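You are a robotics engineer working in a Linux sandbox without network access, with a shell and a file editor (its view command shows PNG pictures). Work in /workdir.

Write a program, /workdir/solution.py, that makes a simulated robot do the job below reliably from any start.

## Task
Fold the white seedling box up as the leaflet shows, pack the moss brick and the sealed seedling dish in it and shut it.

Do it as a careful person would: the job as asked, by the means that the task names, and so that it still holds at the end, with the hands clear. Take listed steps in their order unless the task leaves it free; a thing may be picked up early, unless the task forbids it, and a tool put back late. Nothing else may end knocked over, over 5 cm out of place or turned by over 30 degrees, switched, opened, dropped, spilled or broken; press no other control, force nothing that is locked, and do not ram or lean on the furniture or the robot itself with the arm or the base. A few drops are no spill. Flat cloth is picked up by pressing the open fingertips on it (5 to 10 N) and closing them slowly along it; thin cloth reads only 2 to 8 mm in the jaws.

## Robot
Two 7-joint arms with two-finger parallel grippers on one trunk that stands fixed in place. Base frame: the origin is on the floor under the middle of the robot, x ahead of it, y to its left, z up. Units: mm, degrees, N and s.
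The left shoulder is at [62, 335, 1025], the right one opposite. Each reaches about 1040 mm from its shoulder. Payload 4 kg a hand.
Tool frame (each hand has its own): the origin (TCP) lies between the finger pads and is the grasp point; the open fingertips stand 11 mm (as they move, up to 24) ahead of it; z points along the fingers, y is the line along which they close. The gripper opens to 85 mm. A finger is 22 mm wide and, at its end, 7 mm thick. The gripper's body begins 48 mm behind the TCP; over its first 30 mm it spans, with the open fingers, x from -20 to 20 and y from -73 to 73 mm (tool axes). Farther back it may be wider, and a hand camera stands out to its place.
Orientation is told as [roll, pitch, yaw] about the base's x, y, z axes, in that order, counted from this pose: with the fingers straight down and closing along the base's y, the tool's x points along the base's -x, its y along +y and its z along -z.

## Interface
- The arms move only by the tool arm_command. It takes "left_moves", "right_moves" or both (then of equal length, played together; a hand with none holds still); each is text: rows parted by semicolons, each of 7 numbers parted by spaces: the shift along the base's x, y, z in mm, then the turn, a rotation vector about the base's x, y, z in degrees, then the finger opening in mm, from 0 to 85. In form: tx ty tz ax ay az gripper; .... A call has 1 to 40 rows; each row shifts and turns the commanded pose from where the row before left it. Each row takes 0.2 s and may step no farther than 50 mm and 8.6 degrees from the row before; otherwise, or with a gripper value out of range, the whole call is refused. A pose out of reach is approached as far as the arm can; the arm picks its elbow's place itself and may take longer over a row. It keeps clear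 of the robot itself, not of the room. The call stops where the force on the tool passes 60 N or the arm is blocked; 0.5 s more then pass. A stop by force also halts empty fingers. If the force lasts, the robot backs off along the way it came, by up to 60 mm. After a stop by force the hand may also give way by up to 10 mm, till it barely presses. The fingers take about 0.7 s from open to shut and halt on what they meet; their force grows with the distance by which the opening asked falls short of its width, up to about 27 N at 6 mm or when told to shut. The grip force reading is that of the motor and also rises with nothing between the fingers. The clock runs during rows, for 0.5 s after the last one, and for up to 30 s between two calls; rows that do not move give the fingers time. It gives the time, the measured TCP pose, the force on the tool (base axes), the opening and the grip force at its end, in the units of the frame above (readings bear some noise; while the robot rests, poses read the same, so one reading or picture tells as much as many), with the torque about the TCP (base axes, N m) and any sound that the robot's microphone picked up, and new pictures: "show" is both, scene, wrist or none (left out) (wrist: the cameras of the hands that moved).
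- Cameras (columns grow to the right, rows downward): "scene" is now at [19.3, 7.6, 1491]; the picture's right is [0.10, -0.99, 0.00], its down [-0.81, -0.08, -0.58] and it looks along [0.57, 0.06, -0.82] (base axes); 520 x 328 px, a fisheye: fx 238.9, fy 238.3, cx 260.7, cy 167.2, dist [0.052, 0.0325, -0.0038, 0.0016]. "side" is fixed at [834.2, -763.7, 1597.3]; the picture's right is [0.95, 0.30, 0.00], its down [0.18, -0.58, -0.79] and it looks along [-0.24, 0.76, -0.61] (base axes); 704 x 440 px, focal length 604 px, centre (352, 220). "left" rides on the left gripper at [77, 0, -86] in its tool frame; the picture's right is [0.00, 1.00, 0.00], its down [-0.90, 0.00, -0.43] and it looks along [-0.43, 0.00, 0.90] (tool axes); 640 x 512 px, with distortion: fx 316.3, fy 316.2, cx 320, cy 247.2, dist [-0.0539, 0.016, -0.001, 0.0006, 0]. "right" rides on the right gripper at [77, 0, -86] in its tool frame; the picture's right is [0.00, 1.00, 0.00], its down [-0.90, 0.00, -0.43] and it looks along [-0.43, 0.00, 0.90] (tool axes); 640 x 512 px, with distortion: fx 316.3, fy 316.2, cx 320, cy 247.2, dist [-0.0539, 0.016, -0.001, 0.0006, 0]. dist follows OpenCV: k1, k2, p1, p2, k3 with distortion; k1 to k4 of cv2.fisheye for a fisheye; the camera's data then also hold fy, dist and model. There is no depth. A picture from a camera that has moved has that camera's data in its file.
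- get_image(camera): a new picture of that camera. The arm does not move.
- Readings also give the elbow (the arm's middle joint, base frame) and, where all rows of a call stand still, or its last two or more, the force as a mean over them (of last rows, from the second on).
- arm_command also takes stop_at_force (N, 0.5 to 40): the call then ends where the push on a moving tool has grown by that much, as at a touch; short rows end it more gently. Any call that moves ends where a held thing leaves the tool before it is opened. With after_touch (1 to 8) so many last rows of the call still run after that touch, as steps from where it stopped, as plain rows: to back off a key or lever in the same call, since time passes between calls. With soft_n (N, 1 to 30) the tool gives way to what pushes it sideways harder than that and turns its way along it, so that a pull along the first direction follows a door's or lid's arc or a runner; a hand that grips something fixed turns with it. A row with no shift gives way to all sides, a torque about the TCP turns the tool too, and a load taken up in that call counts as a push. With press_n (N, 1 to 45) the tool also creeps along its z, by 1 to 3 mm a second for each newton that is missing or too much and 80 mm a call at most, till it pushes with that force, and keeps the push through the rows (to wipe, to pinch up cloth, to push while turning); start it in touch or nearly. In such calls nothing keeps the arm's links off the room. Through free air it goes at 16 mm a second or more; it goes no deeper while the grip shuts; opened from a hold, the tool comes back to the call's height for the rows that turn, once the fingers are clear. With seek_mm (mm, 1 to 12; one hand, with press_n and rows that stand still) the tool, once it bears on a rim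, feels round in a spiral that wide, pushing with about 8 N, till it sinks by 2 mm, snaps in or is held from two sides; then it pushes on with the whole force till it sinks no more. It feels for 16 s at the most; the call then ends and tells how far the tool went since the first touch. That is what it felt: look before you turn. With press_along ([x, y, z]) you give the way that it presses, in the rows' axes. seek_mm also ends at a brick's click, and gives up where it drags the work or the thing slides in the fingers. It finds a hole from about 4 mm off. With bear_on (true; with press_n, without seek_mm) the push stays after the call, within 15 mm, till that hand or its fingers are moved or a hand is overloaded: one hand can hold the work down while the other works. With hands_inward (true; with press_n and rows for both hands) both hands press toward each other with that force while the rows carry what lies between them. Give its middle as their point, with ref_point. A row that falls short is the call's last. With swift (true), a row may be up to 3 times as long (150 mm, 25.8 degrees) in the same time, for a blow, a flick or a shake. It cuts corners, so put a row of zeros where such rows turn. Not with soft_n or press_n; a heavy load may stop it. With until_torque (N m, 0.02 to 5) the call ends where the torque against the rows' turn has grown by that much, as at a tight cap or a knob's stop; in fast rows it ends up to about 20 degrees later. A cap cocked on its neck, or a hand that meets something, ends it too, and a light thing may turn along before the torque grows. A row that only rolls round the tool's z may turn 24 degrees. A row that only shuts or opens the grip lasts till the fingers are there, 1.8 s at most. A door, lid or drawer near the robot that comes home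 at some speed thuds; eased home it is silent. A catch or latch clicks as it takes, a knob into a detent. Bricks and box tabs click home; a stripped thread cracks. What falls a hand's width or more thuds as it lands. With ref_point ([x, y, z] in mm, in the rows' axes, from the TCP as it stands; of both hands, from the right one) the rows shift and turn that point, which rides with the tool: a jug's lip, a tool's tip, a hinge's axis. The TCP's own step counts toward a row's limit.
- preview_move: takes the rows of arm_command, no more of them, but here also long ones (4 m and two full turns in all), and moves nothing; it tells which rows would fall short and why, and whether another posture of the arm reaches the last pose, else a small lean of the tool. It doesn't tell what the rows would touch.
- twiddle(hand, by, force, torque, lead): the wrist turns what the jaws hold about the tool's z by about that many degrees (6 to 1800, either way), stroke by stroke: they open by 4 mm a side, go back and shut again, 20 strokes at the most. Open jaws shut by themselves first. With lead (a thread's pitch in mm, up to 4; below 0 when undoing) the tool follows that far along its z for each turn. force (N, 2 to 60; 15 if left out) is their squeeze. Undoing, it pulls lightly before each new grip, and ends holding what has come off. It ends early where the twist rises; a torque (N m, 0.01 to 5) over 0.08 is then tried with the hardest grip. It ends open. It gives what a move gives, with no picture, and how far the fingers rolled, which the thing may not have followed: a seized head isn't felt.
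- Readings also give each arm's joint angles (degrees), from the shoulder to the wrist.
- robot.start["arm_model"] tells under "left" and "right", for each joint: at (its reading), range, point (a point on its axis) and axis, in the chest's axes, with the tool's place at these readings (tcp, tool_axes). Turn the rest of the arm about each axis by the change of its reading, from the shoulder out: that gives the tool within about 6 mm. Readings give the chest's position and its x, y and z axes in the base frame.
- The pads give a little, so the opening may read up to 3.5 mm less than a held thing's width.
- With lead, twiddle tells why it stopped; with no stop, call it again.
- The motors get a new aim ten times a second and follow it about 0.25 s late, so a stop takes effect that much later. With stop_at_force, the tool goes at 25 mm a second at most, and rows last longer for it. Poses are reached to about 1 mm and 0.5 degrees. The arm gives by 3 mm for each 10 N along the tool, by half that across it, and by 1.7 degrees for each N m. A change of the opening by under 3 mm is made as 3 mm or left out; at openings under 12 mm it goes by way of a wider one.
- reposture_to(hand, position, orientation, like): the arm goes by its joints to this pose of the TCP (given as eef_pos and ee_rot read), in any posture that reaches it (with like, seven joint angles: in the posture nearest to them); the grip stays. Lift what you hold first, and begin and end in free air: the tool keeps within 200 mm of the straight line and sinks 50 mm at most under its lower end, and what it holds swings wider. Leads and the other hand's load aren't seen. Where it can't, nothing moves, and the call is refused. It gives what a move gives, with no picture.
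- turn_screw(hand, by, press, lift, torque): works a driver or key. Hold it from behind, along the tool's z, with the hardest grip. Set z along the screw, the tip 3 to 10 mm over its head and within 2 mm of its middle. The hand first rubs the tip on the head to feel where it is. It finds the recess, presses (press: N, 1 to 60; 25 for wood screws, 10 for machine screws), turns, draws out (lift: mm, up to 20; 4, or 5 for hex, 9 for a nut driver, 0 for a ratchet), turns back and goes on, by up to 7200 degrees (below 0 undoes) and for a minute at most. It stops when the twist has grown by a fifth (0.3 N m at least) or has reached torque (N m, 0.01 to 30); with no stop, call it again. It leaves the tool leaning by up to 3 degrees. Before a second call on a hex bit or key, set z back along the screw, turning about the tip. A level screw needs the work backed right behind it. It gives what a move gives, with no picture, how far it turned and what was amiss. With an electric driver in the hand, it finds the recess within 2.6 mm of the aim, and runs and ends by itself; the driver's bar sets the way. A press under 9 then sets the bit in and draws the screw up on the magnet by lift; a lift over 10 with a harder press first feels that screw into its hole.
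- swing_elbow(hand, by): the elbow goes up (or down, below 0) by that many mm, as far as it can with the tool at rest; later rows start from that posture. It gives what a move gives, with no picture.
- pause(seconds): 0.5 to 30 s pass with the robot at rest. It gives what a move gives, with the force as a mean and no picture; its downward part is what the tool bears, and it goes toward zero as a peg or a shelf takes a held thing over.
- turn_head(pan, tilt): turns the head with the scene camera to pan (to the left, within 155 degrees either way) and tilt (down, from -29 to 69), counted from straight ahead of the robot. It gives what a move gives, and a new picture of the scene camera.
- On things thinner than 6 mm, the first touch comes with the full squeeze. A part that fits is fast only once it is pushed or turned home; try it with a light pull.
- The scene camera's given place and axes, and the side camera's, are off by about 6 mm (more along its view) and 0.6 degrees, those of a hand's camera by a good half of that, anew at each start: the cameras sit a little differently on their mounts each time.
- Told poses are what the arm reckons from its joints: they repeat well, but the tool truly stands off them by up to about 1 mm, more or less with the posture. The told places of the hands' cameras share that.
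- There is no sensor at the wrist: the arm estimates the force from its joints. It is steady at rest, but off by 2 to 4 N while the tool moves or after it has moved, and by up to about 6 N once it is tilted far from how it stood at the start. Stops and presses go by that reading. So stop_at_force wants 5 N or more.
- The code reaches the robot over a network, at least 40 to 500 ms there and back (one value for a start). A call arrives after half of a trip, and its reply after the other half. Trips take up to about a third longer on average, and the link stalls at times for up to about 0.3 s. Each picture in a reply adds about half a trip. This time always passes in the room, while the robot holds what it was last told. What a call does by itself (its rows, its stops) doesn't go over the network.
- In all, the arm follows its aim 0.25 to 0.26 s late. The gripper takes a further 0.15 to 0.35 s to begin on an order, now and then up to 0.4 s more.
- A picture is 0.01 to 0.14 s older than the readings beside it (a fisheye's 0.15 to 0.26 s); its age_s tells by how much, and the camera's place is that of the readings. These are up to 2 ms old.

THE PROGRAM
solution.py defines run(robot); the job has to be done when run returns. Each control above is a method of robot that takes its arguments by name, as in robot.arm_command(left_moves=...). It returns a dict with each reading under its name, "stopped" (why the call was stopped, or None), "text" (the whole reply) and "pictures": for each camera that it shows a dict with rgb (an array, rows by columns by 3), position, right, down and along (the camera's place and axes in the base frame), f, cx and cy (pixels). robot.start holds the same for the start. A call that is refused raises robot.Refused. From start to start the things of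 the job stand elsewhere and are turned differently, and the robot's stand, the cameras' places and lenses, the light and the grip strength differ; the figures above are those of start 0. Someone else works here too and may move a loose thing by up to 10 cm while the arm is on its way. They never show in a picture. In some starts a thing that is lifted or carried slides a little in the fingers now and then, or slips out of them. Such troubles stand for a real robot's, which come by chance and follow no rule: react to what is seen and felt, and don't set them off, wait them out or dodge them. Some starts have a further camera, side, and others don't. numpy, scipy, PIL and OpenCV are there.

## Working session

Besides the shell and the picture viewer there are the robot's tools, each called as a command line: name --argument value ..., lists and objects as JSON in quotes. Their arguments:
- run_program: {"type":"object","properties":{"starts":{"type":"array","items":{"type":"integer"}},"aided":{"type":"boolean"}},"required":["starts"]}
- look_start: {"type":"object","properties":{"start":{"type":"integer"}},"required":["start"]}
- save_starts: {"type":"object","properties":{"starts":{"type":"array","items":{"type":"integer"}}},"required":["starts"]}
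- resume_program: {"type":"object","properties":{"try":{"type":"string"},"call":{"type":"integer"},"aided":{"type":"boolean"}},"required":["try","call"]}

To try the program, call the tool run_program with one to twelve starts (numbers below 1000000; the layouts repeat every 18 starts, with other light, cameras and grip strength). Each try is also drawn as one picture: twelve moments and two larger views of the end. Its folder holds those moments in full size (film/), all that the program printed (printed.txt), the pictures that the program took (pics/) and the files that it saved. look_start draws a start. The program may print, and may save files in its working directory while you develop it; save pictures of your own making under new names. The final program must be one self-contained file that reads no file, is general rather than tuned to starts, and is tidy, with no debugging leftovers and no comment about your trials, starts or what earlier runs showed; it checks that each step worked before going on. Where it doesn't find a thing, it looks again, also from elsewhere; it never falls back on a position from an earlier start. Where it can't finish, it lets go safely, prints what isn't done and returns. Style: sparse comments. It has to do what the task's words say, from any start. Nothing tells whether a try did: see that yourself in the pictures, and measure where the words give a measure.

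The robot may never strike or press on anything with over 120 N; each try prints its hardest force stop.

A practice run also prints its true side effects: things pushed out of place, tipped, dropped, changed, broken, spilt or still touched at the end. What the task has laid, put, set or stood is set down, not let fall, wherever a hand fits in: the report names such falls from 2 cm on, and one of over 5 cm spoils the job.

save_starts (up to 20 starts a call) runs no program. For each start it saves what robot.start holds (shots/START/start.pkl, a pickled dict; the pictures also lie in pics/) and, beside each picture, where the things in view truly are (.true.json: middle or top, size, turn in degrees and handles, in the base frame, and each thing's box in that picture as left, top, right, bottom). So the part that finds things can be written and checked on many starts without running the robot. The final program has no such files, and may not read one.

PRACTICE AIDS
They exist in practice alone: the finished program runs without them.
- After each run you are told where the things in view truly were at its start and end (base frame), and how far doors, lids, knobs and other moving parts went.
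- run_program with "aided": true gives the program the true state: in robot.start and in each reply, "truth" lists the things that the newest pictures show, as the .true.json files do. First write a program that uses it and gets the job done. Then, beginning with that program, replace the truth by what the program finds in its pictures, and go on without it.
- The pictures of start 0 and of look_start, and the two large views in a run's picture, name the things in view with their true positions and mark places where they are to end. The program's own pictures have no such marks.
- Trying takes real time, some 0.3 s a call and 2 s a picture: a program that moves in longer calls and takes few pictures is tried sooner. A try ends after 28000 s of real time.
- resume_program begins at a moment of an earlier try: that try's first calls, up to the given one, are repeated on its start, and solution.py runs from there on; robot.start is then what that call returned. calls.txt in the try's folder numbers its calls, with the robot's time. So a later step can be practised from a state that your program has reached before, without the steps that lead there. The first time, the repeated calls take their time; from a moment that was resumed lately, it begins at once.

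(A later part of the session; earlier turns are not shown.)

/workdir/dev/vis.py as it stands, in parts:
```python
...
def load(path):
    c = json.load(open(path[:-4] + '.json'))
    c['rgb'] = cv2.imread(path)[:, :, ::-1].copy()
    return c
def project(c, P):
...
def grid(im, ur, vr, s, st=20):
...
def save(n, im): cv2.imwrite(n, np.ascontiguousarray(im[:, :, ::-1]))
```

View /workdir/pics/scenes1.png

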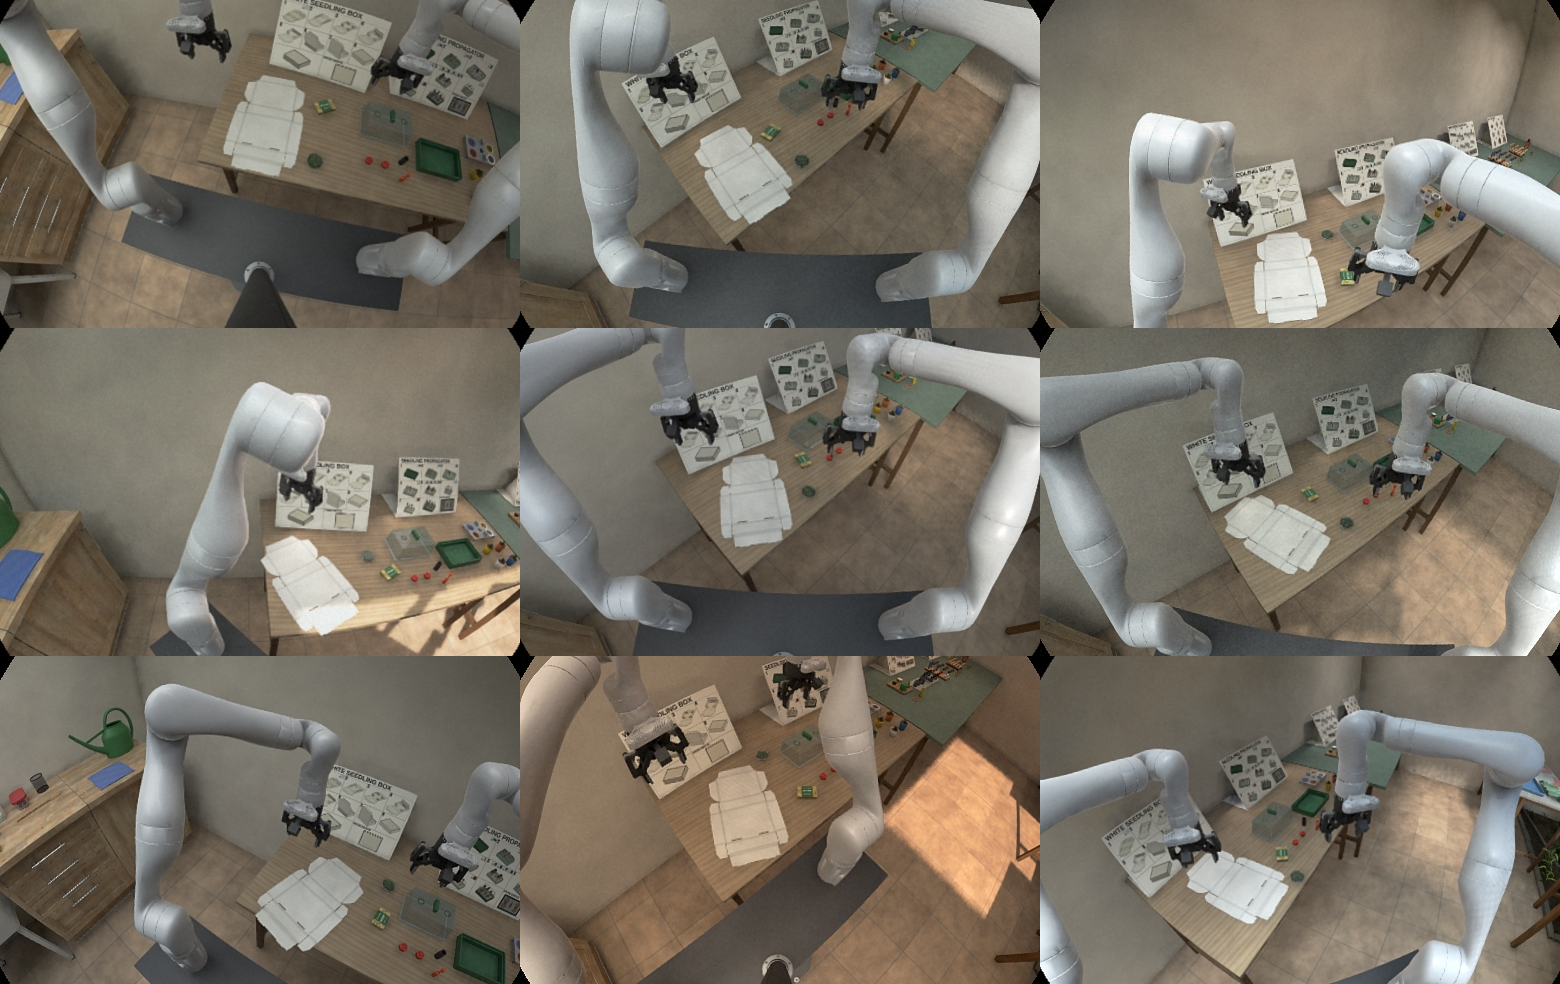

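```bash
cd /workdir; cat > dev/lib1.py <<'E'
import numpy as np, cv2, json
from scipy.spatial.transform import Rotation as Rot
np.set_printoptions(precision=1, suppress=True, linewidth=200)

R0 = np.diag([-1.0, 1.0, -1.0])
CAM_T = np.array([77.0, 0.0, -86.0])
CAM_R = np.array([[0, 1, 0], [-0.902, 0, -0.432], [-0.432, 0, 0.902]]).T
X, Y, Z = np.eye(3)
L, R_ = 'left', 'right'

def unit(v):
    v = np.asarray(v, float)
    return v / np.linalg.norm(v)
def rot(axis, deg):
    return Rot.from_rotvec(unit(axis) * deg, degrees=True).as_matrix()
def rpy_to_R(rpy):
    return Rot.from_euler('xyz', rpy, degrees=True).as_matrix() @ R0
def R_to_rpy(R):
    return Rot.from_matrix(R @ R0.T).as_euler('xyz', degrees=True)
def tip(g):
    return np.sqrt(57.5 ** 2 - (g / 2 - 5.5) ** 2) - 33
def axes(z, x):
    z = unit(z); x = unit(np.asarray(x, float) - np.dot(x, z) * z)
    return np.array([x, np.cross(z, x), z]).T
def tool(cam_az, lean=0, lean_az=0):
    """Fingers down, camera on the side cam_az, the wrist leaning toward lean_az."""
    R = axes(-Z, rot(Z, cam_az) @ X)
    return rot(rot(Z, lean_az) @ Y, lean) @ R

class Arms:
    def __init__(s, robot):
        s.r = robot
        s.last = robot.start
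        s.p, s.R, s.g = {}, {}, {}
        s.o, s.F = np.zeros(3), np.eye(3)
        for h in ('left', 'right'):
            s.sync(h)
            s.g[h] = min(85.0, s.last[h + '_grip_width'])
    def sync(s, h):
        s.p[h] = np.array(s.last[h + '_eef_pos'], float)
        s.R[h] = rpy_to_R(s.last[h + '_ee_rot'])
    def frame(s, o, yaw):
        s.o, s.F = np.array(o, float), rot(Z, yaw)
    def pose(s, pt, R, g, at=(0, 0, 0)):
        """Box-frame point of the fingertip point `at` -> TCP pose in base."""
        R = s.F @ R
        return s.o + s.F @ np.array(pt, float) - R @ (np.array(at, float) + [0, 0, tip(g)]), R, g
    def where(s, h, at=(0, 0, 0)):
        R = rpy_to_R(s.last[h + '_ee_rot'])
        p = np.array(s.last[h + '_eef_pos']) + R @ (np.array(at, float) + [0, 0, tip(s.g[h])])
        return s.F.T @ (p - s.o)
    def force(s, h):
        return s.F.T @ np.array(s.last[h + '_ft_force'])
    def play(s, paths, step=45, turn=8, show=None, quiet=False, **kw):
        hs = list(paths)
        rows = {h: [] for h in hs}
        cur = {h: (s.p[h], s.R[h], s.g[h]) for h in hs}
        for k in range(max(len(paths[h]) for h in hs)):
            seg, n = {}, 1
            for h in hs:
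                q = paths[h][min(k, len(paths[h]) - 1)]
                d = q[0] - cur[h][0]
                w = Rot.from_matrix(q[1] @ cur[h][1].T).as_rotvec(degrees=True)
                n = int(max(n, np.ceil(np.linalg.norm(d) / step - 1e-6), np.ceil(np.linalg.norm(w) / turn - 1e-6)))
                seg[h] = d, w, cur[h][2], q[2]
                cur[h] = q
            for h in hs:
                d, w, g0, g1 = seg[h]
                rows[h] += [' '.join('%.3f' % v for v in [*(d / n), *(w / n), g1]) for i in range(n)]
        N = len(rows[hs[0]])
        for i in range(0, N, 40):
            a = {h + '_moves': ';'.join(rows[h][i:i + 40]) for h in hs}
            if show and i + 40 >= N: a['show'] = show
            s.last = s.r.arm_command(**a, **kw)
            if s.last['stopped']: break
        for h in hs:
            s.p[h], s.R[h], s.g[h] = cur[h]
            err = s.F.T @ (np.array(s.last[h + '_eef_pos']) - s.p[h])
            if not quiet or s.last['stopped']:
                print(h, 't', s.last['clock'], 'tip', s.where(h), 'err', err, 'F', s.force(h), 'g', s.last[h + '_grip_width'], s.last['stopped'] or '', s.last.get('sound', ''))
            if s.last['stopped'] or np.linalg.norm(err) > 8 or 'press_n' in kw:
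                print('   resync', s.last[h + '_joint angles']); s.sync(h)
        return s.last
    def go(s, h, *path, **kw):
        return s.play({h: list(path)}, **kw)
    def here(s, h, d=(0, 0, 0), g=None):
        return s.p[h] + s.F @ np.array(d, float), s.R[h], s.g[h] if g is None else g
    def repost(s, h, q, like=None):
        kw = {} if like is None else dict(like=list(like))
        s.last = s.r.reposture_to(hand=h, position=list(q[0]), orientation=list(R_to_rpy(q[1])), **kw)
        s.sync(h)
        print('repost', h, s.last[h + '_joint angles'], s.last['stopped'])
    def cam_at(s, target, along, down, dist, g=85):
        along = unit(along); down = unit(down - np.dot(down, along) * along)
        Rc = np.array([np.cross(down, along), down, along]).T
        R = s.F @ Rot.from_matrix(Rc @ CAM_R.T).as_matrix()
        return s.o + s.F @ (np.array(target) - along * dist) - R @ CAM_T, R, g
    def truth(s, cam=None):
        r = s.r.get_image(camera=cam) if cam else s.last
        T = {t['name'].replace('white seedling box', '').strip(): t for t in r.get('truth', [])}
        b = T.get('')
        print('   T t=%.1f' % r.get('clock', -1), (b['centre'], b['yaw'], b['tilt']) if b else '', {k: t['now'] for k, t in sorted(T.items()) if 'now' in t and abs(t['now']) > 0.5})
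        return T

def true_box(r):
    b = [t for t in r['truth'] if t['name'] == 'white seedling box'][0]
    return [b['centre'][0], b['centre'][1], 740.0], b['yaw']
E
cat dev/lib1.py > solution.py; cat >> solution.py <<'E'

def run(robot):
    A = Arms(robot)
    c = np.array([450, 60, 950.])
    q = A.cam_at(c + [0, 0, 60], Y, -Z, 330)
    A.go(L, (np.array([450, 250, 950.]), tool(180), 85))
    A.repost(R_, q)
    A.go(R_, q)
    for az, g in [(180, 85), (180, 0), (270, 0), (270, 85), (270, 40)]:
        A.go(L, (c, tool(az), g), (c, tool(az), g), (c, tool(az), g), (c, tool(az), g))
        robot.get_image(camera='right')
        print(A.last['left_eef_pos'], A.last['left_ee_rot'])
E
```

```text
(no output)
```

run_program --starts '[13]'

```text
start 13: the program crashed; ended at 1 s after 2 calls; force stops 0; side effects: none; picture: runs/004_start13/film.png
truly, at the start (base frame, mm): white seedling box middle [478.0, 129.0, 741.0], turned -78.0 degrees; moss brick middle [712.0, -54.0, 748.0], turned 27.0 degrees; white seedling box inside top [479.0, 129.0, 743.0], turned -78.0 degrees; sealed seedling dish middle [546.0, -74.0, 748.0], turned 115.0 degrees; white seedling box right side middle [500.0, 24.0, 741.0], turned to 0.0 degrees (shut 90.0, open 0.0); red vent plug middle [728.0, -170.0, 750.0], turned 135.0 degrees; white seedling box right front ear middle [413.0, 6.0, 741.0], turned to -0.0 degrees (shut 90.0, open 0.0); white seedling box left side middle [456.0, 234.0, 741.0], turned to 0.0 degrees (shut 90.0, open 0.0); white seedling box right back ear middle [584.0, 42.0, 741.0], turned to 0.0 degrees (shut 90.0, open 0.0); white seedling box left back ear middle [541.0, 251.0, 741.0], turned to 0.0 degrees (shut 90.0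, open 0.0); white seedling box left front ear middle [369.0, 216.0, 741.0], turned to -0.0 degrees (shut 90.0, open 0.0); white seedling box back wall middle [563.0, 147.0, 741.0], turned to -0.0 degrees (shut 90.0, open 0.0); red vent plug middle [774.0, -216.0, 750.0], turned 135.0 degrees; white seedling box left lid wing middle [626.0, 259.0, 741.0], turned to 0.0 degrees (shut 90.0, open 0.0); white seedling box front wall middle [392.0, 111.0, 741.0], turned to -0.0 degrees (shut 90.0, open 0.0); white seedling box right lid wing middle [666.0, 69.0, 741.0], turned to 0.0 degrees (shut 90.0, open 0.0)
truly, at the end (base frame, mm): white seedling box middle [478.0, 129.0, 741.0], turned -78.0 degrees; moss brick middle [712.0, -54.0, 748.0], turned 27.0 degrees; white seedling box inside top [479.0, 129.0, 743.0], turned -78.0 degrees; sealed seedling dish middle [546.0, -74.0, 748.0], turned 115.0 degrees; white seedling box left side middle [456.0, 234.0, 741.0], turned to 0.0 degrees (shut 90.0, open 0.0); white seedling box left front ear middle [369.0, 216.0, 741.0], turned to -0.0 degrees (shut 90.0, open 0.0); white seedling box left back ear middle [541.0, 251.0, 741.0], turned to 0.0 degrees (shut 90.0, open 0.0); white seedling box front wall middle [392.0, 111.0, 741.0], turned to -0.0 degrees (shut 90.0, open 0.0); white seedling box back wall middle [563.0, 147.0, 741.0], turned to -0.0 degrees (shut 90.0, open 0.0); white seedling box wall top middle [369.0, 106.0, 741.0], turned to -0.0 degrees (shut 90.0, open 0.0); white seedling box left lid wing middle [626.0, 259.0, 741.0], turned to 0.0 degrees (shut 90.0, open 0.0); white seedling box inner wall middle [346.0, 102.0, 741.0], turned to 0.0 degrees (shut 90.0, open 0.0); white seedling box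 lid middle [643.0, 163.0, 741.0], turned to -0.0 degrees (shut 90.0, open 0.0); white seedling box right side middle [500.0, 24.0, 741.0], turned to 0.0 degrees (shut 90.0, open 0.0); white seedling box right front ear middle [413.0, 6.0, 741.0], turned to -0.0 degrees (shut 90.0, open 0.0); white seedling box right back ear middle [584.0, 42.0, 741.0], turned to 0.0 degrees (shut 90.0, open 0.0)
truly, parts that move: white seedling box right side turns from 90 (shut) to 0 (open) degrees: 0 at the start, 0 to 0 on the way, 0 at the end; white seedling box right front ear turns from 90 (shut) to 0 (open) degrees: -0 at the start, -0 to -0 on the way, -0 at the end; white seedling box left side turns from 90 (shut) to 0 (open) degrees: 0 at the start, 0 to 0 on the way, 0 at the end; white seedling box right back ear turns from 90 (shut) to 0 (open) degrees: 0 at the start, 0 to 0 on the way, 0 at the end; white seedling box left back ear turns from 90 (shut) to 0 (open) degrees: 0 at the start, 0 to 0 on the way, 0 at the end; white seedling box left front ear turns from 90 (shut) to 0 (open) degrees: -0 at the start, -0 to -0 on the way, -0 at the end; white seedling box back wall turns from 90 (shut) to 0 (open) degrees: -0 at the start, -0 to -0 on the way, -0 at the end; white seedling box left lid wing turns from 90 (shut) to 0 (open) degrees: 0 at the start, 0 to 0 on the way, 0 at the end
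left t 1.2 tip [449.5 249.6 939.6] err [-0.5 -0.4  0.6] F [ 0.6  0.9 -0.5] g 85.2  
Traceback (most recent call last):
  File "solution.py", line 114, in run
    A.repost(R_, q)
    ~~~~~~~~^^^^^^^
  File "solution.py", line 90, in repost
    s.last = s.r.reposture_to(hand=h, position=list(q[0]), orientation=list(R_to_rpy(q[1])), **kw)
             ~~~~~~~~~~~~~~~~^^^^^^^^^^^^^^^^^^^^^^^^^^^^^^^^^^^^^^^^^^^^^^^^^^^^^^^^^^^^^^^^^^^^^
Refused: it found no way there; nothing moved
```

```bash
cd /workdir; cat dev/lib1.py > solution.py; cat >> solution.py <<'E'

def run(robot):
    A = Arms(robot)
    c = np.array([450, 60, 930.])
    a = 25
    T = rot(X, -a)
    q = A.cam_at(c + T @ Z * 90, T @ Y, -Z, 300)
    A.go(L, (np.array([450, 250, 950.]), tool(180), 85))
    A.go(R_, (np.array([450, -260, 1000.]), tool(270), 85))
    A.go(R_, q)
    out = []
    for az, g in [(180, 85), (180, 0), (270, 0), (270, 85), (270, 40)]:
        w = (c, T @ tool(az), g)
        A.go(L, w, w, w, w)
        robot.get_image(camera='right')
        out.append([A.last['left_eef_pos'], A.last['left_ee_rot']])
    json.dump(out, open('poses.json', 'w'))
E
```

```text
(no output)
```

run_program --starts '[13]' --aided true

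```text
start 13: the program ran to its end; ended at 22 s after 13 calls; force stops 0; side effects: none; picture: runs/005_start13/film.png
truly, at the start (base frame, mm): white seedling box middle [478.0, 129.0, 741.0], turned -78.0 degrees; moss brick middle [712.0, -54.0, 748.0], turned 27.0 degrees; white seedling box inside top [479.0, 129.0, 743.0], turned -78.0 degrees; sealed seedling dish middle [546.0, -74.0, 748.0], turned 115.0 degrees; white seedling box right side middle [500.0, 24.0, 741.0], turned to 0.0 degrees (shut 90.0, open 0.0); red vent plug middle [728.0, -170.0, 750.0], turned 135.0 degrees; white seedling box right front ear middle [413.0, 6.0, 741.0], turned to -0.0 degrees (shut 90.0, open 0.0); white seedling box left side middle [456.0, 234.0, 741.0], turned to 0.0 degrees (shut 90.0, open 0.0); white seedling box right back ear middle [584.0, 42.0, 741.0], turned to 0.0 degrees (shut 90.0, open 0.0); white seedling box left back ear middle [541.0, 251.0, 741.0], turned to 0.0 degrees (shut 90.0, open 0.0); white seedling box left front ear middle [369.0, 216.0, 741.0], turned to -0.0 degrees (shut 90.0, open 0.0); white seedling box back wall middle [563.0, 147.0, 741.0], turned to -0.0 degrees (shut 90.0, open 0.0); red vent plug middle [774.0, -216.0, 750.0], turned 135.0 degrees; white seedling box left lid wing middle [626.0, 259.0, 741.0], turned to 0.0 degrees (shut 90.0, open 0.0); white seedling box front wall middle [392.0, 111.0, 741.0], turned to -0.0 degrees (shut 90.0, open 0.0); white seedling box right lid wing middle [666.0, 69.0, 741.0], turned to 0.0 degrees (shut 90.0, open 0.0)
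truly, at the end (base frame, mm): white seedling box middle [478.0, 129.0, 741.0], turned -78.0 degrees; moss brick middle [712.0, -54.0, 748.0], turned 27.0 degrees; white seedling box inside top [479.0, 129.0, 743.0], turned -78.0 degrees; sealed seedling dish middle [546.0, -74.0, 748.0], turned 115.0 degrees; white seedling box right side middle [500.0, 24.0, 741.0], turned to 0.0 degrees (shut 90.0, open 0.0); white seedling box right front ear middle [413.0, 6.0, 741.0], turned to -0.0 degrees (shut 90.0, open 0.0); white seedling box front wall middle [392.0, 111.0, 741.0], turned to -0.0 degrees (shut 90.0, open 0.0); white seedling box wall top middle [369.0, 106.0, 741.0], turned to -0.0 degrees (shut 90.0, open 0.0); white seedling box inner wall middle [346.0, 102.0, 741.0], turned to 0.0 degrees (shut 90.0, open 0.0); white seedling box right back ear middle [584.0, 42.0, 741.0], turned to 0.0 degrees (shut 90.0, open 0.0); white seedling box back wall middle [563.0, 147.0, 741.0], turned to -0.0 degrees (shut 90.0, open 0.0); white seedling box left side middle [456.0, 234.0, 741.0], turned to 0.0 degrees (shut 90.0, open 0.0); white seedling box left front ear middle [369.0, 216.0, 741.0], turned to -0.0 degrees (shut 90.0, open 0.0); white seedling box left back ear middle [541.0, 251.0, 741.0], turned to 0.0 degrees (shut 90.0, open 0.0); white seedling box right lid wing middle [666.0, 69.0, 741.0], turned to 0.0 degrees (shut 90.0, open 0.0); white seedling box lid middle [643.0, 163.0, 741.0], turned to -0.0 degrees (shut 90.0, open 0.0)
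truly, parts that move: white seedling box right side turns from 90 (shut) to 0 (open) degrees: 0 at the start, 0 to 0 on the way, 0 at the end; white seedling box right front ear turns from 90 (shut) to 0 (open) degrees: -0 at the start, -0 to -0 on the way, -0 at the end; white seedling box left side turns from 90 (shut) to 0 (open) degrees: 0 at the start, 0 to 0 on the way, 0 at the end; white seedling box right back ear turns from 90 (shut) to 0 (open) degrees: 0 at the start, 0 to 0 on the way, 0 at the end; white seedling box left back ear turns from 90 (shut) to 0 (open) degrees: 0 at the start, 0 to 0 on the way, 0 at the end; white seedling box left front ear turns from 90 (shut) to 0 (open) degrees: -0 at the start, -0 to -0 on the way, -0 at the end; white seedling box back wall turns from 90 (shut) to 0 (open) degrees: -0 at the start, -0 to -0 on the way, -0 at the end; white seedling box left lid wing turns from 90 (shut) to 0 (open) degrees: 0 at the start, 0 to 0 on the way, 0 at the end
left t 1.2 tip [449.4 250.  939.4] err [-0.6  0.   0.4] F [0.5 1.3 0. ] g 85.2  
right t 4.0 tip [ 461.2 -243.8  988.3] err [11.2 16.2 -0.7] F [ 1.  -1.3  1.1] g 85.2  
   resync [-25.6, 72.2, -120.8, 94.6, 67.3, 117.5, 175.5]
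right t 9.1 tip [ 449.9  -75.7 1064. ] err [-0.1  0.4  1.7] F [-1.7 -2.6 -0.1] g 85.2  
left t 11.3 tip [449.2  55.4 920.1] err [-0.9  0.1  0.1] F [-0.3 -0.2 -0.8] g 85.2  
left t 13.8 tip [449.2  50.  908. ] err [-0.9  0.2  0. ] F [-0.2 -0.1 -0.8] g 0.0  
left t 17.5 tip [449.4  49.9 908.2] err [-0.6  0.   0.2] F [-0.3 -1.7 -0.2] g 0.0  
left t 20.1 tip [449.5  55.4 920.2] err [-0.5  0.   0.2] F [-0.2 -1.7 -0.3] g 85.2  
left t 22.2 tip [449.4  50.5 909.6] err [-0.6  0.   0.2] F [-0.2 -1.7 -0.3] g 40.0
```

```bash
cd /workdir; python3 - <<'E'
import sys; sys.path.insert(0,'dev')
from vis import *
from lib1 import *
import glob
fs=sorted(glob.glob('runs/005_start13/pics/*_right.png'))[1:]
P=json.load(open('runs/005_start13/poses.json'))
out=[]
for f,(p,r),ax in zip(fs,P,[0,0,1,1,1]):
    if len(out)==4: break
    c=load(f); R=rpy_to_R(r); s=3
    ur,vr=(-110,110) if ax==0 else (-85,85),(-40,200)
    U,V=np.meshgrid(np.arange(ur[0],ur[1],1/s),np.arange(vr[1],vr[0],-1/s))
    q=project(c,np.array(p)+U[...,None]*R[:,ax]-V[...,None]*R[:,2]).astype(np.float32)
    im=cv2.remap(c['rgb'],q[...,0],q[...,1],cv2.INTER_CUBIC)
    im=(255*(im/255.)**0.6).astype(np.uint8)
    out.append(grid(im,ur,vr,s))
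save('pics/m.png',np.hstack(out[1:]))
E
```

```text
(no output)
```

View /workdir/pics/m.png

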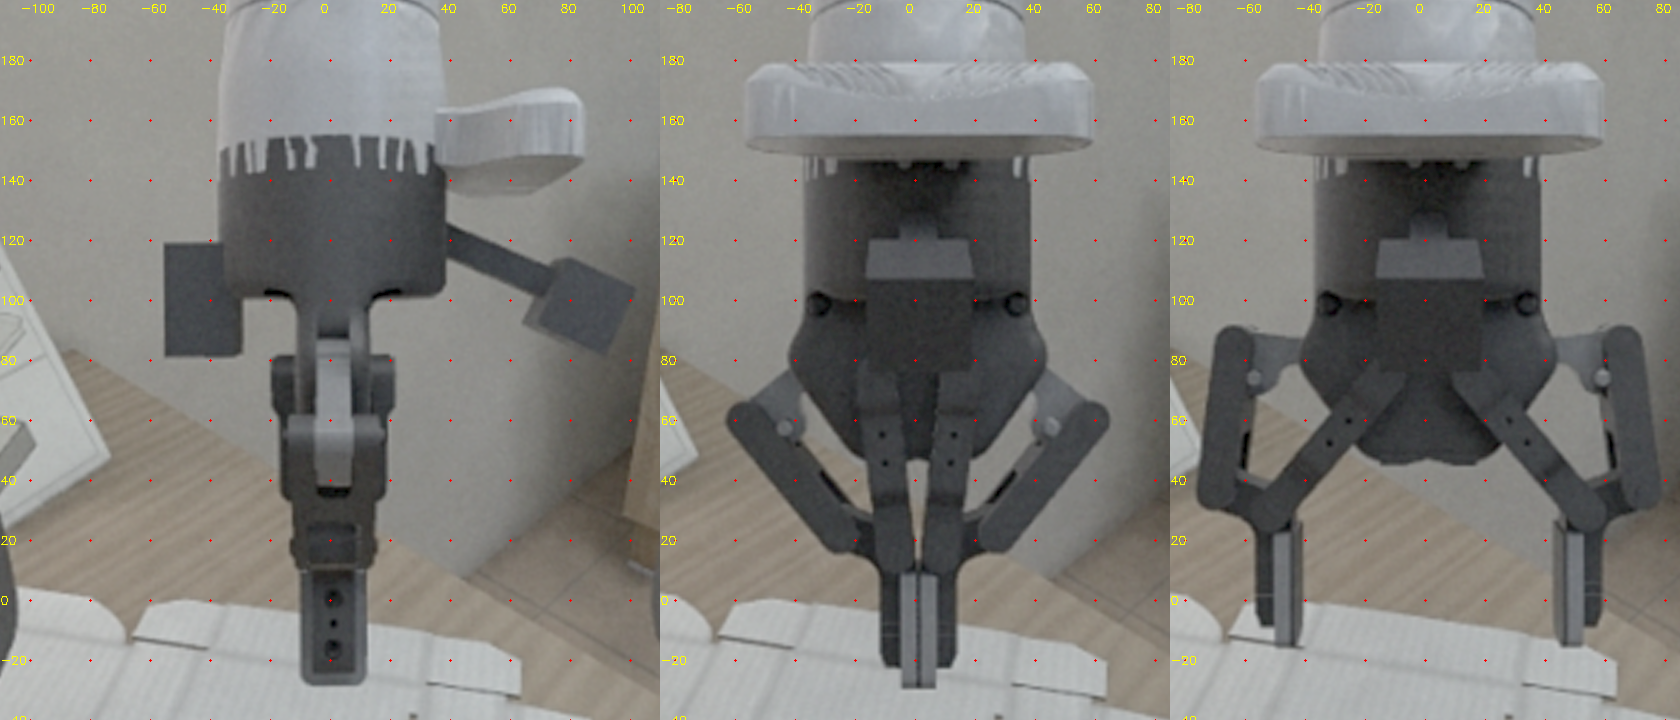

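```bash
cd /workdir; cat dev/lib1.py > solution.py; cat >> solution.py <<'E'

def run(robot):
    A = Arms(robot)
    A.frame(*true_box(robot.start))
    RL = tool(0, 30, 180)
    RR = tool(90)
    A.play({L: [A.pose([-40, 0, 200], tool(300), 60), A.pose([-40, 0, 15], RL, 60, (-11, 0, 0))],
            R_: [A.pose([150, 0, 200], tool(180), 0), A.pose([150, 0, 100], RR, 0), A.pose([145, 0, 12], RR, 0)]})
    A.go(L, A.here(L, [0, 0, -20]), stop_at_force=6)
    print(A.where(L, (-11, 0, 0)))
    A.go(L, A.here(L), A.here(L), A.here(L), press_n=15, press_along=[0, 0, -1], bear_on=True)
    print(A.last['text'])
    A.go(R_, A.here(R_, [0, 0, -20]), stop_at_force=6)
    A.go(R_, A.here(R_), A.here(R_), A.here(R_))
    for k in range(4):
        A.go(R_, A.here(R_, [0, 0, 0.7]))
    A.go(R_, A.here(R_, [-20, 0, 0]), stop_at_force=6)
    A.go(R_, A.here(R_), A.here(R_), A.here(R_))
    print(A.force(L))
    p0 = A.where(R_)
    for th in [5, 10, 20, 30, 45]:
        t = np.radians(th)
        A.go(R_, A.pose(p0 + [41 * (np.cos(t) - 1) - 1, 0, 41 * np.sin(t)], RR, 0))
        A.truth('side')
    A.go(R_, A.here(R_, [30, 0, 0]))
    A.truth('side')
    robot.pause(seconds=10)
    A.truth('side')
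E
```

```text
(no output)
```

run_program --starts '[13]' --aided true

```text
start 13: the program ran to its end; ended at 34 s after 25 calls; force stops 0; side effects: seedling box is still touched; picture: runs/006_start13/film.png
truly, at the start (base frame, mm): white seedling box middle [478.0, 129.0, 741.0], turned -78.0 degrees; moss brick middle [712.0, -54.0, 748.0], turned 27.0 degrees; white seedling box inside top [479.0, 129.0, 743.0], turned -78.0 degrees; sealed seedling dish middle [546.0, -74.0, 748.0], turned 115.0 degrees; white seedling box right side middle [500.0, 24.0, 741.0], turned to 0.0 degrees (shut 90.0, open 0.0); red vent plug middle [728.0, -170.0, 750.0], turned 135.0 degrees; white seedling box right front ear middle [413.0, 6.0, 741.0], turned to -0.0 degrees (shut 90.0, open 0.0); white seedling box left side middle [456.0, 234.0, 741.0], turned to 0.0 degrees (shut 90.0, open 0.0); white seedling box right back ear middle [584.0, 42.0, 741.0], turned to 0.0 degrees (shut 90.0, open 0.0); white seedling box left back ear middle [541.0, 251.0, 741.0], turned to 0.0 degrees (shut 90.0, open 0.0); white seedling box left front ear middle [369.0, 216.0, 741.0], turned to -0.0 degrees (shut 90.0, open 0.0); white seedling box back wall middle [563.0, 147.0, 741.0], turned to -0.0 degrees (shut 90.0, open 0.0); red vent plug middle [774.0, -216.0, 750.0], turned 135.0 degrees; white seedling box left lid wing middle [626.0, 259.0, 741.0], turned to 0.0 degrees (shut 90.0, open 0.0); white seedling box front wall middle [392.0, 111.0, 741.0], turned to -0.0 degrees (shut 90.0, open 0.0); white seedling box right lid wing middle [666.0, 69.0, 741.0], turned to 0.0 degrees (shut 90.0, open 0.0)
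truly, at the end (base frame, mm): white seedling box middle [478.0, 129.0, 741.0], turned -78.0 degrees; moss brick middle [712.0, -54.0, 748.0], turned 27.0 degrees; white seedling box inside top [479.0, 129.0, 743.0], turned -78.0 degrees; sealed seedling dish middle [546.0, -74.0, 748.0], turned 115.0 degrees; white seedling box right side middle [500.0, 24.0, 741.0], turned to 0.0 degrees (shut 90.0, open 0.0); white seedling box left side middle [456.0, 234.0, 741.0], turned to 0.1 degrees (shut 90.0, open 0.0); white seedling box front wall middle [392.0, 111.0, 742.0], turned to 0.0 degrees (shut 90.0, open 0.0); white seedling box back wall middle [563.0, 147.0, 741.0], turned to 0.0 degrees (shut 90.0, open 0.0); white seedling box right back ear middle [584.0, 42.0, 742.0], turned to 0.0 degrees (shut 90.0, open 0.0); white seedling box right front ear middle [413.0, 6.0, 742.0], turned to 0.0 degrees (shut 90.0, open 0.0); white seedling box left back ear middle [541.0, 251.0, 742.0], turned to 0.1 degrees (shut 90.0, open 0.0); white seedling box left front ear middle [369.0, 216.0, 742.0], turned to 0.0 degrees (shut 90.0, open 0.0); white seedling box wall top middle [369.0, 106.0, 742.0], turned to -0.0 degrees (shut 90.0, open 0.0); white seedling box inner wall middle [346.0, 101.0, 742.0], turned to -0.0 degrees (shut 90.0, open 0.0); white seedling box lid middle [644.0, 163.0, 742.0], turned to -0.0 degrees (shut 90.0, open 0.0); white seedling box left lid wing middle [626.0, 259.0, 741.0], turned to 0.0 degrees (shut 90.0, open 0.0)
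truly, parts that move: white seedling box right side turns from 90 (shut) to 0 (open) degrees: 0 at the start, 0 to 0 on the way, 0 at the end; white seedling box right front ear turns from 90 (shut) to 0 (open) degrees: -0 at the start, -0 to -0 on the way, 0 at the end; white seedling box left side turns from 90 (shut) to 0 (open) degrees: 0 at the start, 0 to 0.1 on the way, 0.1 at the end; white seedling box right back ear turns from 90 (shut) to 0 (open) degrees: 0 at the start, 0 to 0 on the way, 0 at the end; white seedling box left back ear turns from 90 (shut) to 0 (open) degrees: 0 at the start, 0 to 0.1 on the way, 0.1 at the end; white seedling box left front ear turns from 90 (shut) to 0 (open) degrees: -0 at the start, -0 to -0 on the way, 0 at the end; white seedling box back wall turns from 90 (shut) to 0 (open) degrees: -0 at the start, -0 to -0 on the way, 0 at the end; white seedling box left lid wing turns from 90 (shut) to 0 (open) degrees: 0 at the start, 0 to 0 on the way, 0 at the end
, 13.87]
left_still pressing with: 15
left_moment: [0.11, 0.35, -0.19]
left_grip_width: 54.4
left_gripper_force: 7.8
left_joint angles: [-22.2, 49.0, -33.9, 119.7, -24.4, 10.8, 101.8]
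left_elbow: [349.2, 455.1, 1304.1]
right_eef_pos: [507.7, -12.8, 776.3]
right_ee_rot: [-0.2, 0.1, -168.0]
right_ft_force: [-0.2, 0.0, 1.7]
right_mean force: [-0.19, -0.05, 1.7]
right_moment: [0.14, -0.1, 0.19]
right_grip_width: 0.0
right_gripper_force: 16.2
right_joint angles: [36.6, 49.1, 2.7, 83.9, -3.0, 46.9, -20.8]
right_elbow: [318.8, -144.0, 1300.0]
left joints allow a turn about the tool's z of: [170.0, -320.0]
chest position: [-0.2, -0.1, 1024.9]
chest axes: [[1.0, 0.0, 0.0003], [0.0, 1.0, 0.0], [-0.0003, 0.0, 1.0]]
head pan, tilt: [2.4, 55.2]
right t 10.1 tip [144.7  -1.1  -0.3] err [-0.2 -1.1  7.7] F [ 1.1 -0.6  2.6] g 0.0 stopped in row 1 (right hand): the force on the tool changed by as much as was asked; the commanded pose now lies on the row's line, as far along as the tool got 
   resync [36.6, 50.2, 2.6, 84.3, -3.1, 45.5, -20.8]
right t 11.8 tip [144.7  -0.9  -0.2] err [-0.1  0.2  0.1] F [ 0.9 -0.5  2.3] g 0.0  
right t 13.1 tip [144.7  -0.9  -0.2] err [-0.1  0.2 -0.6] F [ 0.9 -0.5  2.3] g 0.0  
right t 13.9 tip [144.9  -0.3   0.9] err [ 0.2  0.8 -0.2] F [ 0.6 -0.9  1.1] g 0.0  
right t 14.8 tip [144.8  -0.6   1.8] err [ 0.1  0.5 -0. ] F [ 1.9 -0.8  0.1] g 0.0  
right t 15.6 tip [144.8  -0.7   2.7] err [0.1 0.4 0.2] F [ 3.6 -1.1 -0.7] g 0.0  
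right t 17.0 tip [124.3  -0.5   3. ] err [-0.4  0.6  0.5] F [ 2.5 -0.   1.5] g 0.0  
right t 18.2 tip [124.4  -0.5   3. ] err [-0.3  0.6  0.5] F [ 2.5 -0.   1.5] g 0.0  
[ 1.9 -1.2 15.7]
right t 19.0 tip [123.5   0.6   6.6] err [0.3 1.  0. ] F [ 2.9 -0.4 -0.5] g 0.0  
   T t=-1.0 ([478.0, 129.0, 741.0], -78.0, 0) {}
right t 19.9 tip [122.4   0.4   9.6] err [-0.4  0.8 -0.5] F [ 2.6 -1.1  0. ] g 0.0  
   T t=-1.0 ([478.0, 129.0, 741.0], -78.0, 0) {}
right t 20.8 tip [120.2   0.4  17.4] err [-0.6  0.9  0.4] F [ 1.8  0.2 -2. ] g 0.0  
   T t=-1.0 ([478.0, 129.0, 741.0], -78.0, 0) {}
right t 21.7 tip [117.6   0.3  23.7] err [-0.2  0.7  0.2] F [ 1.8  0.6 -1. ] g 0.0  
   T t=-1.0 ([478.0, 129.0, 741.0], -78.0, 0) {}
right t 22.6 tip [111.4   0.1  31.9] err [ 0.   0.5 -0.1] F [ 1.1  0.4 -1.1] g 0.0  
   T t=-1.0 ([478.0, 129.0, 741.0], -78.0, 0) {}
right t 23.6 tip [140.5   0.1  31.8] err [-0.8  0.5 -0.2] F [ 1.3 -0.1  0.1] g 0.0  
   T t=-1.0 ([478.0, 129.0, 741.0], -78.0, 0) {}
   T t=-1.0 ([478.0, 129.0, 741.0], -78.0, 0) {}
```

```bash
cd /workdir; sed -i "s/s.last\['stopped'\] or '', s.last.get/(s.last['stopped'] or '')[:70], s.last.get/; s/print('   resync', s.last\[h + '_joint angles'\]); s.sync(h)/s.sync(h)/" dev/lib1.py; cat dev/lib1.py > solution.py; cat >> solution.py <<'E'

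def run(robot):
    A = Arms(robot)
    A.frame(*true_box(robot.start))
    RL = tool(0, 30, 180)
    RR = tool(90)
    A.play({L: [A.pose([-40, 0, 200], tool(300), 60), A.pose([-40, 0, 15], RL, 60, (-11, 0, 0))],
            R_: [A.pose([150, 0, 200], tool(180), 0), A.pose([150, 0, 100], RR, 0), A.pose([145, 0, 12], RR, 0)]})
    A.go(L, A.here(L, [0, 0, -20]), stop_at_force=6)
    A.go(L, A.here(L), A.here(L), A.here(L), press_n=15, press_along=[0, 0, -1], bear_on=True)
    A.go(R_, A.here(R_, [0, 0, -20]), stop_at_force=6)
    A.go(R_, A.here(R_, [0, 0, 0.7]))
    A.go(R_, A.here(R_, [-15, 0, 0]), stop_at_force=8)
    A.go(R_, A.here(R_), A.here(R_), A.here(R_))
    print(A.force(L))
    p0 = A.where(R_)
    for th in [5, 10, 20, 30, 45]:
        t = np.radians(th)
        A.go(R_, A.pose(p0 + [41 * (np.cos(t) - 1) - 1, 0, 41 * np.sin(t)], RR, 0))
        A.truth('side')
    A.go(R_, A.here(R_, [30, 0, 0]))
    A.truth('side')
    robot.pause(seconds=10)
    A.truth('side')
E
```

```text
(no output)
```

run_program --starts '[13]' --aided true

```text
start 13: the program ran to its end; ended at 30 s after 21 calls; force stops 0; side effects: seedling box is still touched; picture: runs/007_start13/film.png
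truly, at the start (base frame, mm): white seedling box middle [478.0, 129.0, 741.0], turned -78.0 degrees; moss brick middle [712.0, -54.0, 748.0], turned 27.0 degrees; white seedling box inside top [479.0, 129.0, 743.0], turned -78.0 degrees; sealed seedling dish middle [546.0, -74.0, 748.0], turned 115.0 degrees; white seedling box right side middle [500.0, 24.0, 741.0], turned to 0.0 degrees (shut 90.0, open 0.0); red vent plug middle [728.0, -170.0, 750.0], turned 135.0 degrees; white seedling box right front ear middle [413.0, 6.0, 741.0], turned to -0.0 degrees (shut 90.0, open 0.0); white seedling box left side middle [456.0, 234.0, 741.0], turned to 0.0 degrees (shut 90.0, open 0.0); white seedling box right back ear middle [584.0, 42.0, 741.0], turned to 0.0 degrees (shut 90.0, open 0.0); white seedling box left back ear middle [541.0, 251.0, 741.0], turned to 0.0 degrees (shut 90.0, open 0.0); white seedling box left front ear middle [369.0, 216.0, 741.0], turned to -0.0 degrees (shut 90.0, open 0.0); white seedling box back wall middle [563.0, 147.0, 741.0], turned to -0.0 degrees (shut 90.0, open 0.0); red vent plug middle [774.0, -216.0, 750.0], turned 135.0 degrees; white seedling box left lid wing middle [626.0, 259.0, 741.0], turned to 0.0 degrees (shut 90.0, open 0.0); white seedling box front wall middle [392.0, 111.0, 741.0], turned to -0.0 degrees (shut 90.0, open 0.0); white seedling box right lid wing middle [666.0, 69.0, 741.0], turned to 0.0 degrees (shut 90.0, open 0.0)
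truly, at the end (base frame, mm): white seedling box middle [478.0, 129.0, 741.0], turned -78.0 degrees; moss brick middle [712.0, -54.0, 748.0], turned 27.0 degrees; white seedling box inside top [479.0, 129.0, 743.0], turned -78.0 degrees; sealed seedling dish middle [546.0, -74.0, 748.0], turned 115.0 degrees; white seedling box right side middle [500.0, 24.0, 741.0], turned to 0.0 degrees (shut 90.0, open 0.0); white seedling box left side middle [456.0, 234.0, 741.0], turned to 0.0 degrees (shut 90.0, open 0.0); white seedling box front wall middle [392.0, 111.0, 741.0], turned to 0.0 degrees (shut 90.0, open 0.0); white seedling box back wall middle [563.0, 147.0, 741.0], turned to 0.0 degrees (shut 90.0, open 0.0); white seedling box right back ear middle [584.0, 42.0, 742.0], turned to 0.1 degrees (shut 90.0, open 0.0); white seedling box left back ear middle [541.0, 251.0, 741.0], turned to 0.0 degrees (shut 90.0, open 0.0); white seedling box left front ear middle [369.0, 216.0, 742.0], turned to 0.0 degrees (shut 90.0, open 0.0); white seedling box right front ear middle [413.0, 6.0, 742.0], turned to 0.0 degrees (shut 90.0, open 0.0); white seedling box wall top middle [369.0, 106.0, 742.0], turned to -0.0 degrees (shut 90.0, open 0.0); white seedling box inner wall middle [346.0, 101.0, 742.0], turned to -0.0 degrees (shut 90.0, open 0.0); white seedling box lid middle [644.0, 163.0, 742.0], turned to -0.0 degrees (shut 90.0, open 0.0); white seedling box left lid wing middle [626.0, 259.0, 742.0], turned to 0.0 degrees (shut 90.0, open 0.0)
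truly, parts that move: white seedling box right side turns from 90 (shut) to 0 (open) degrees: 0 at the start, 0 to 0 on the way, 0 at the end; white seedling box right front ear turns from 90 (shut) to 0 (open) degrees: -0 at the start, -0 to -0 on the way, 0 at the end; white seedling box left side turns from 90 (shut) to 0 (open) degrees: 0 at the start, 0 to 0 on the way, 0 at the end; white seedling box right back ear turns from 90 (shut) to 0 (open) degrees: 0 at the start, 0 to 0.1 on the way, 0.1 at the end; white seedling box left back ear turns from 90 (shut) to 0 (open) degrees: 0 at the start, 0 to 0 on the way, 0 at the end; white seedling box left front ear turns from 90 (shut) to 0 (open) degrees: -0 at the start, -0 to -0 on the way, 0 at the end; white seedling box back wall turns from 90 (shut) to 0 (open) degrees: -0 at the start, -0 to -0 on the way, 0 at the end; white seedling box left lid wing turns from 90 (shut) to 0 (open) degrees: 0 at the start, 0 to 0 on the way, 0 at the end
left t 5.4 tip [-31.2  -1.1  20.1] err [-0.7 -1.1 -0.4] F [ 1.4 -0.9  1. ] g 60.4  
right t 5.4 tip [144.8   0.3  12.1] err [-0.3  0.3  0.1] F [0.4 0.2 2. ] g 0.0  
left t 6.9 tip [-30.6  -0.5   8.5] err [-0.1 -0.5  8. ] F [1.  0.8 2.7] g 60.4 stopped in row 1 (left hand): the force on the tool changed by as much 
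left t 8.6 tip [-30.2  -0.5   7.6] err [ 0.3  0.  -0.9] F [ 0.1 -1.1 15.9] g 61.2  
right t 10.1 tip [145.   -1.   -0.2] err [-0.  -1.   7.8] F [ 1.  -1.2  2.9] g 0.0 stopped in row 1 (right hand): the force on the tool changed by as muc 
right t 10.9 tip [144.9  -0.6  -0.2] err [-0.1  0.3 -0.7] F [ 0.7 -0.8  2. ] g 0.0  
right t 12.1 tip [131.2   0.1   2.3] err [1.1 1.1 1.8] F [ 5.4 -1.2  3.2] g 0.0  
right t 13.3 tip [131.1   0.2   2.3] err [1.  1.1 1.8] F [ 5.3 -1.1  3.3] g 0.0  
[ 0.2 -1.1 15.7]
right t 14.1 tip [130.1   1.1   5.4] err [ 0.1  0.9 -0.5] F [ 2.7 -1.  -1.6] g 0.0  
   T t=-1.0 ([478.0, 129.0, 741.0], -78.0, 0) {}
right t 15.0 tip [129.6   1.6   9.6] err [0.1 1.4 0.2] F [ 3.   0.5 -0.8] g 0.0  
   T t=-1.0 ([478.0, 129.0, 741.0], -78.0, 0) {}
right t 15.9 tip [127.7   1.3  16.2] err [ 0.   1.1 -0.1] F [ 2.6 -1.  -0.2] g 0.0  
   T t=-1.0 ([478.0, 129.0, 741.0], -78.0, 0) {}
right t 16.9 tip [124.7   1.4  22.6] err [ 0.   1.3 -0.2] F [ 1.8 -0.1  0.6] g 0.0  
   T t=-1.0 ([478.0, 129.0, 741.0], -78.0, 0) {}
right t 17.8 tip [117.9   0.9  31.4] err [-0.2  0.7  0.1] F [ 2.9 -0.4 -0.2] g 0.0  
   T t=-1.0 ([478.0, 129.0, 741.0], -78.0, 0) {}
right t 18.9 tip [148.3   1.3  31.5] err [0.1 1.1 0.2] F [0.8 0.7 0.7] g 0.0  
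   T t=-1.0 ([478.0, 129.0, 741.0], -78.0, 0) {}
   T t=-1.0 ([478.0, 129.0, 741.0], -78.0, 0) {}
```

```bash
cd /workdir; cat dev/lib1.py > solution.py; cat >> solution.py <<'E'

def run(robot):
    A = Arms(robot)
    A.frame(*true_box(robot.start))
    RL = tool(0, 30, 180)
    RR = tool(90)
    A.play({L: [A.pose([-40, 0, 200], tool(300), 60), A.pose([-40, 0, 15], RL, 60, (-11, 0, 0))],
            R_: [A.pose([150, 0, 200], tool(180), 0), A.pose([150, 0, 100], RR, 0), A.pose([145, 0, 12], RR, 0)]}, quiet=True)
    A.go(L, A.here(L, [0, 0, -20]), stop_at_force=6)
    A.go(L, A.here(L), A.here(L), A.here(L), press_n=15, press_along=[0, 0, -1], bear_on=True)
    for name, RR, g, off in [('outer', tool(90), 0, 7), ('x', tool(180, 0, 0), 0, 11), ('inner', tool(90, 4, 0), 40, -20)]:
        print(name)
        zo = 1.4 if name == 'inner' else 0
        if name == 'inner': RR, zo = tool(90, 7, 0), 2.9
        A.go(R_, A.pose([135 + off, 0, 30], RR, g), A.pose([131 + off, 0, 6], RR, g), A.pose([131 + off, 0, -0.5 + zo], RR, g))
        for u in [129, 128, 127, 126, 125]:
            A.go(R_, A.pose([u + off, 0, -0.5 + zo], RR, g), show='wrist' if u == 126 else None)
        for th in [5, 12, 25]:
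            t = np.radians(th)
            A.go(R_, A.pose([125 + off + 41 * (np.cos(t) - 1), 0, zo - 0.5 + 41 * np.sin(t)], RR, g))
        T = A.truth('side')
        A.go(R_, A.here(R_, [12, 0, 0]))
        T = A.truth('side')
        if T['right side']['now'] > 2: break
E
```

```text
(no output)
```

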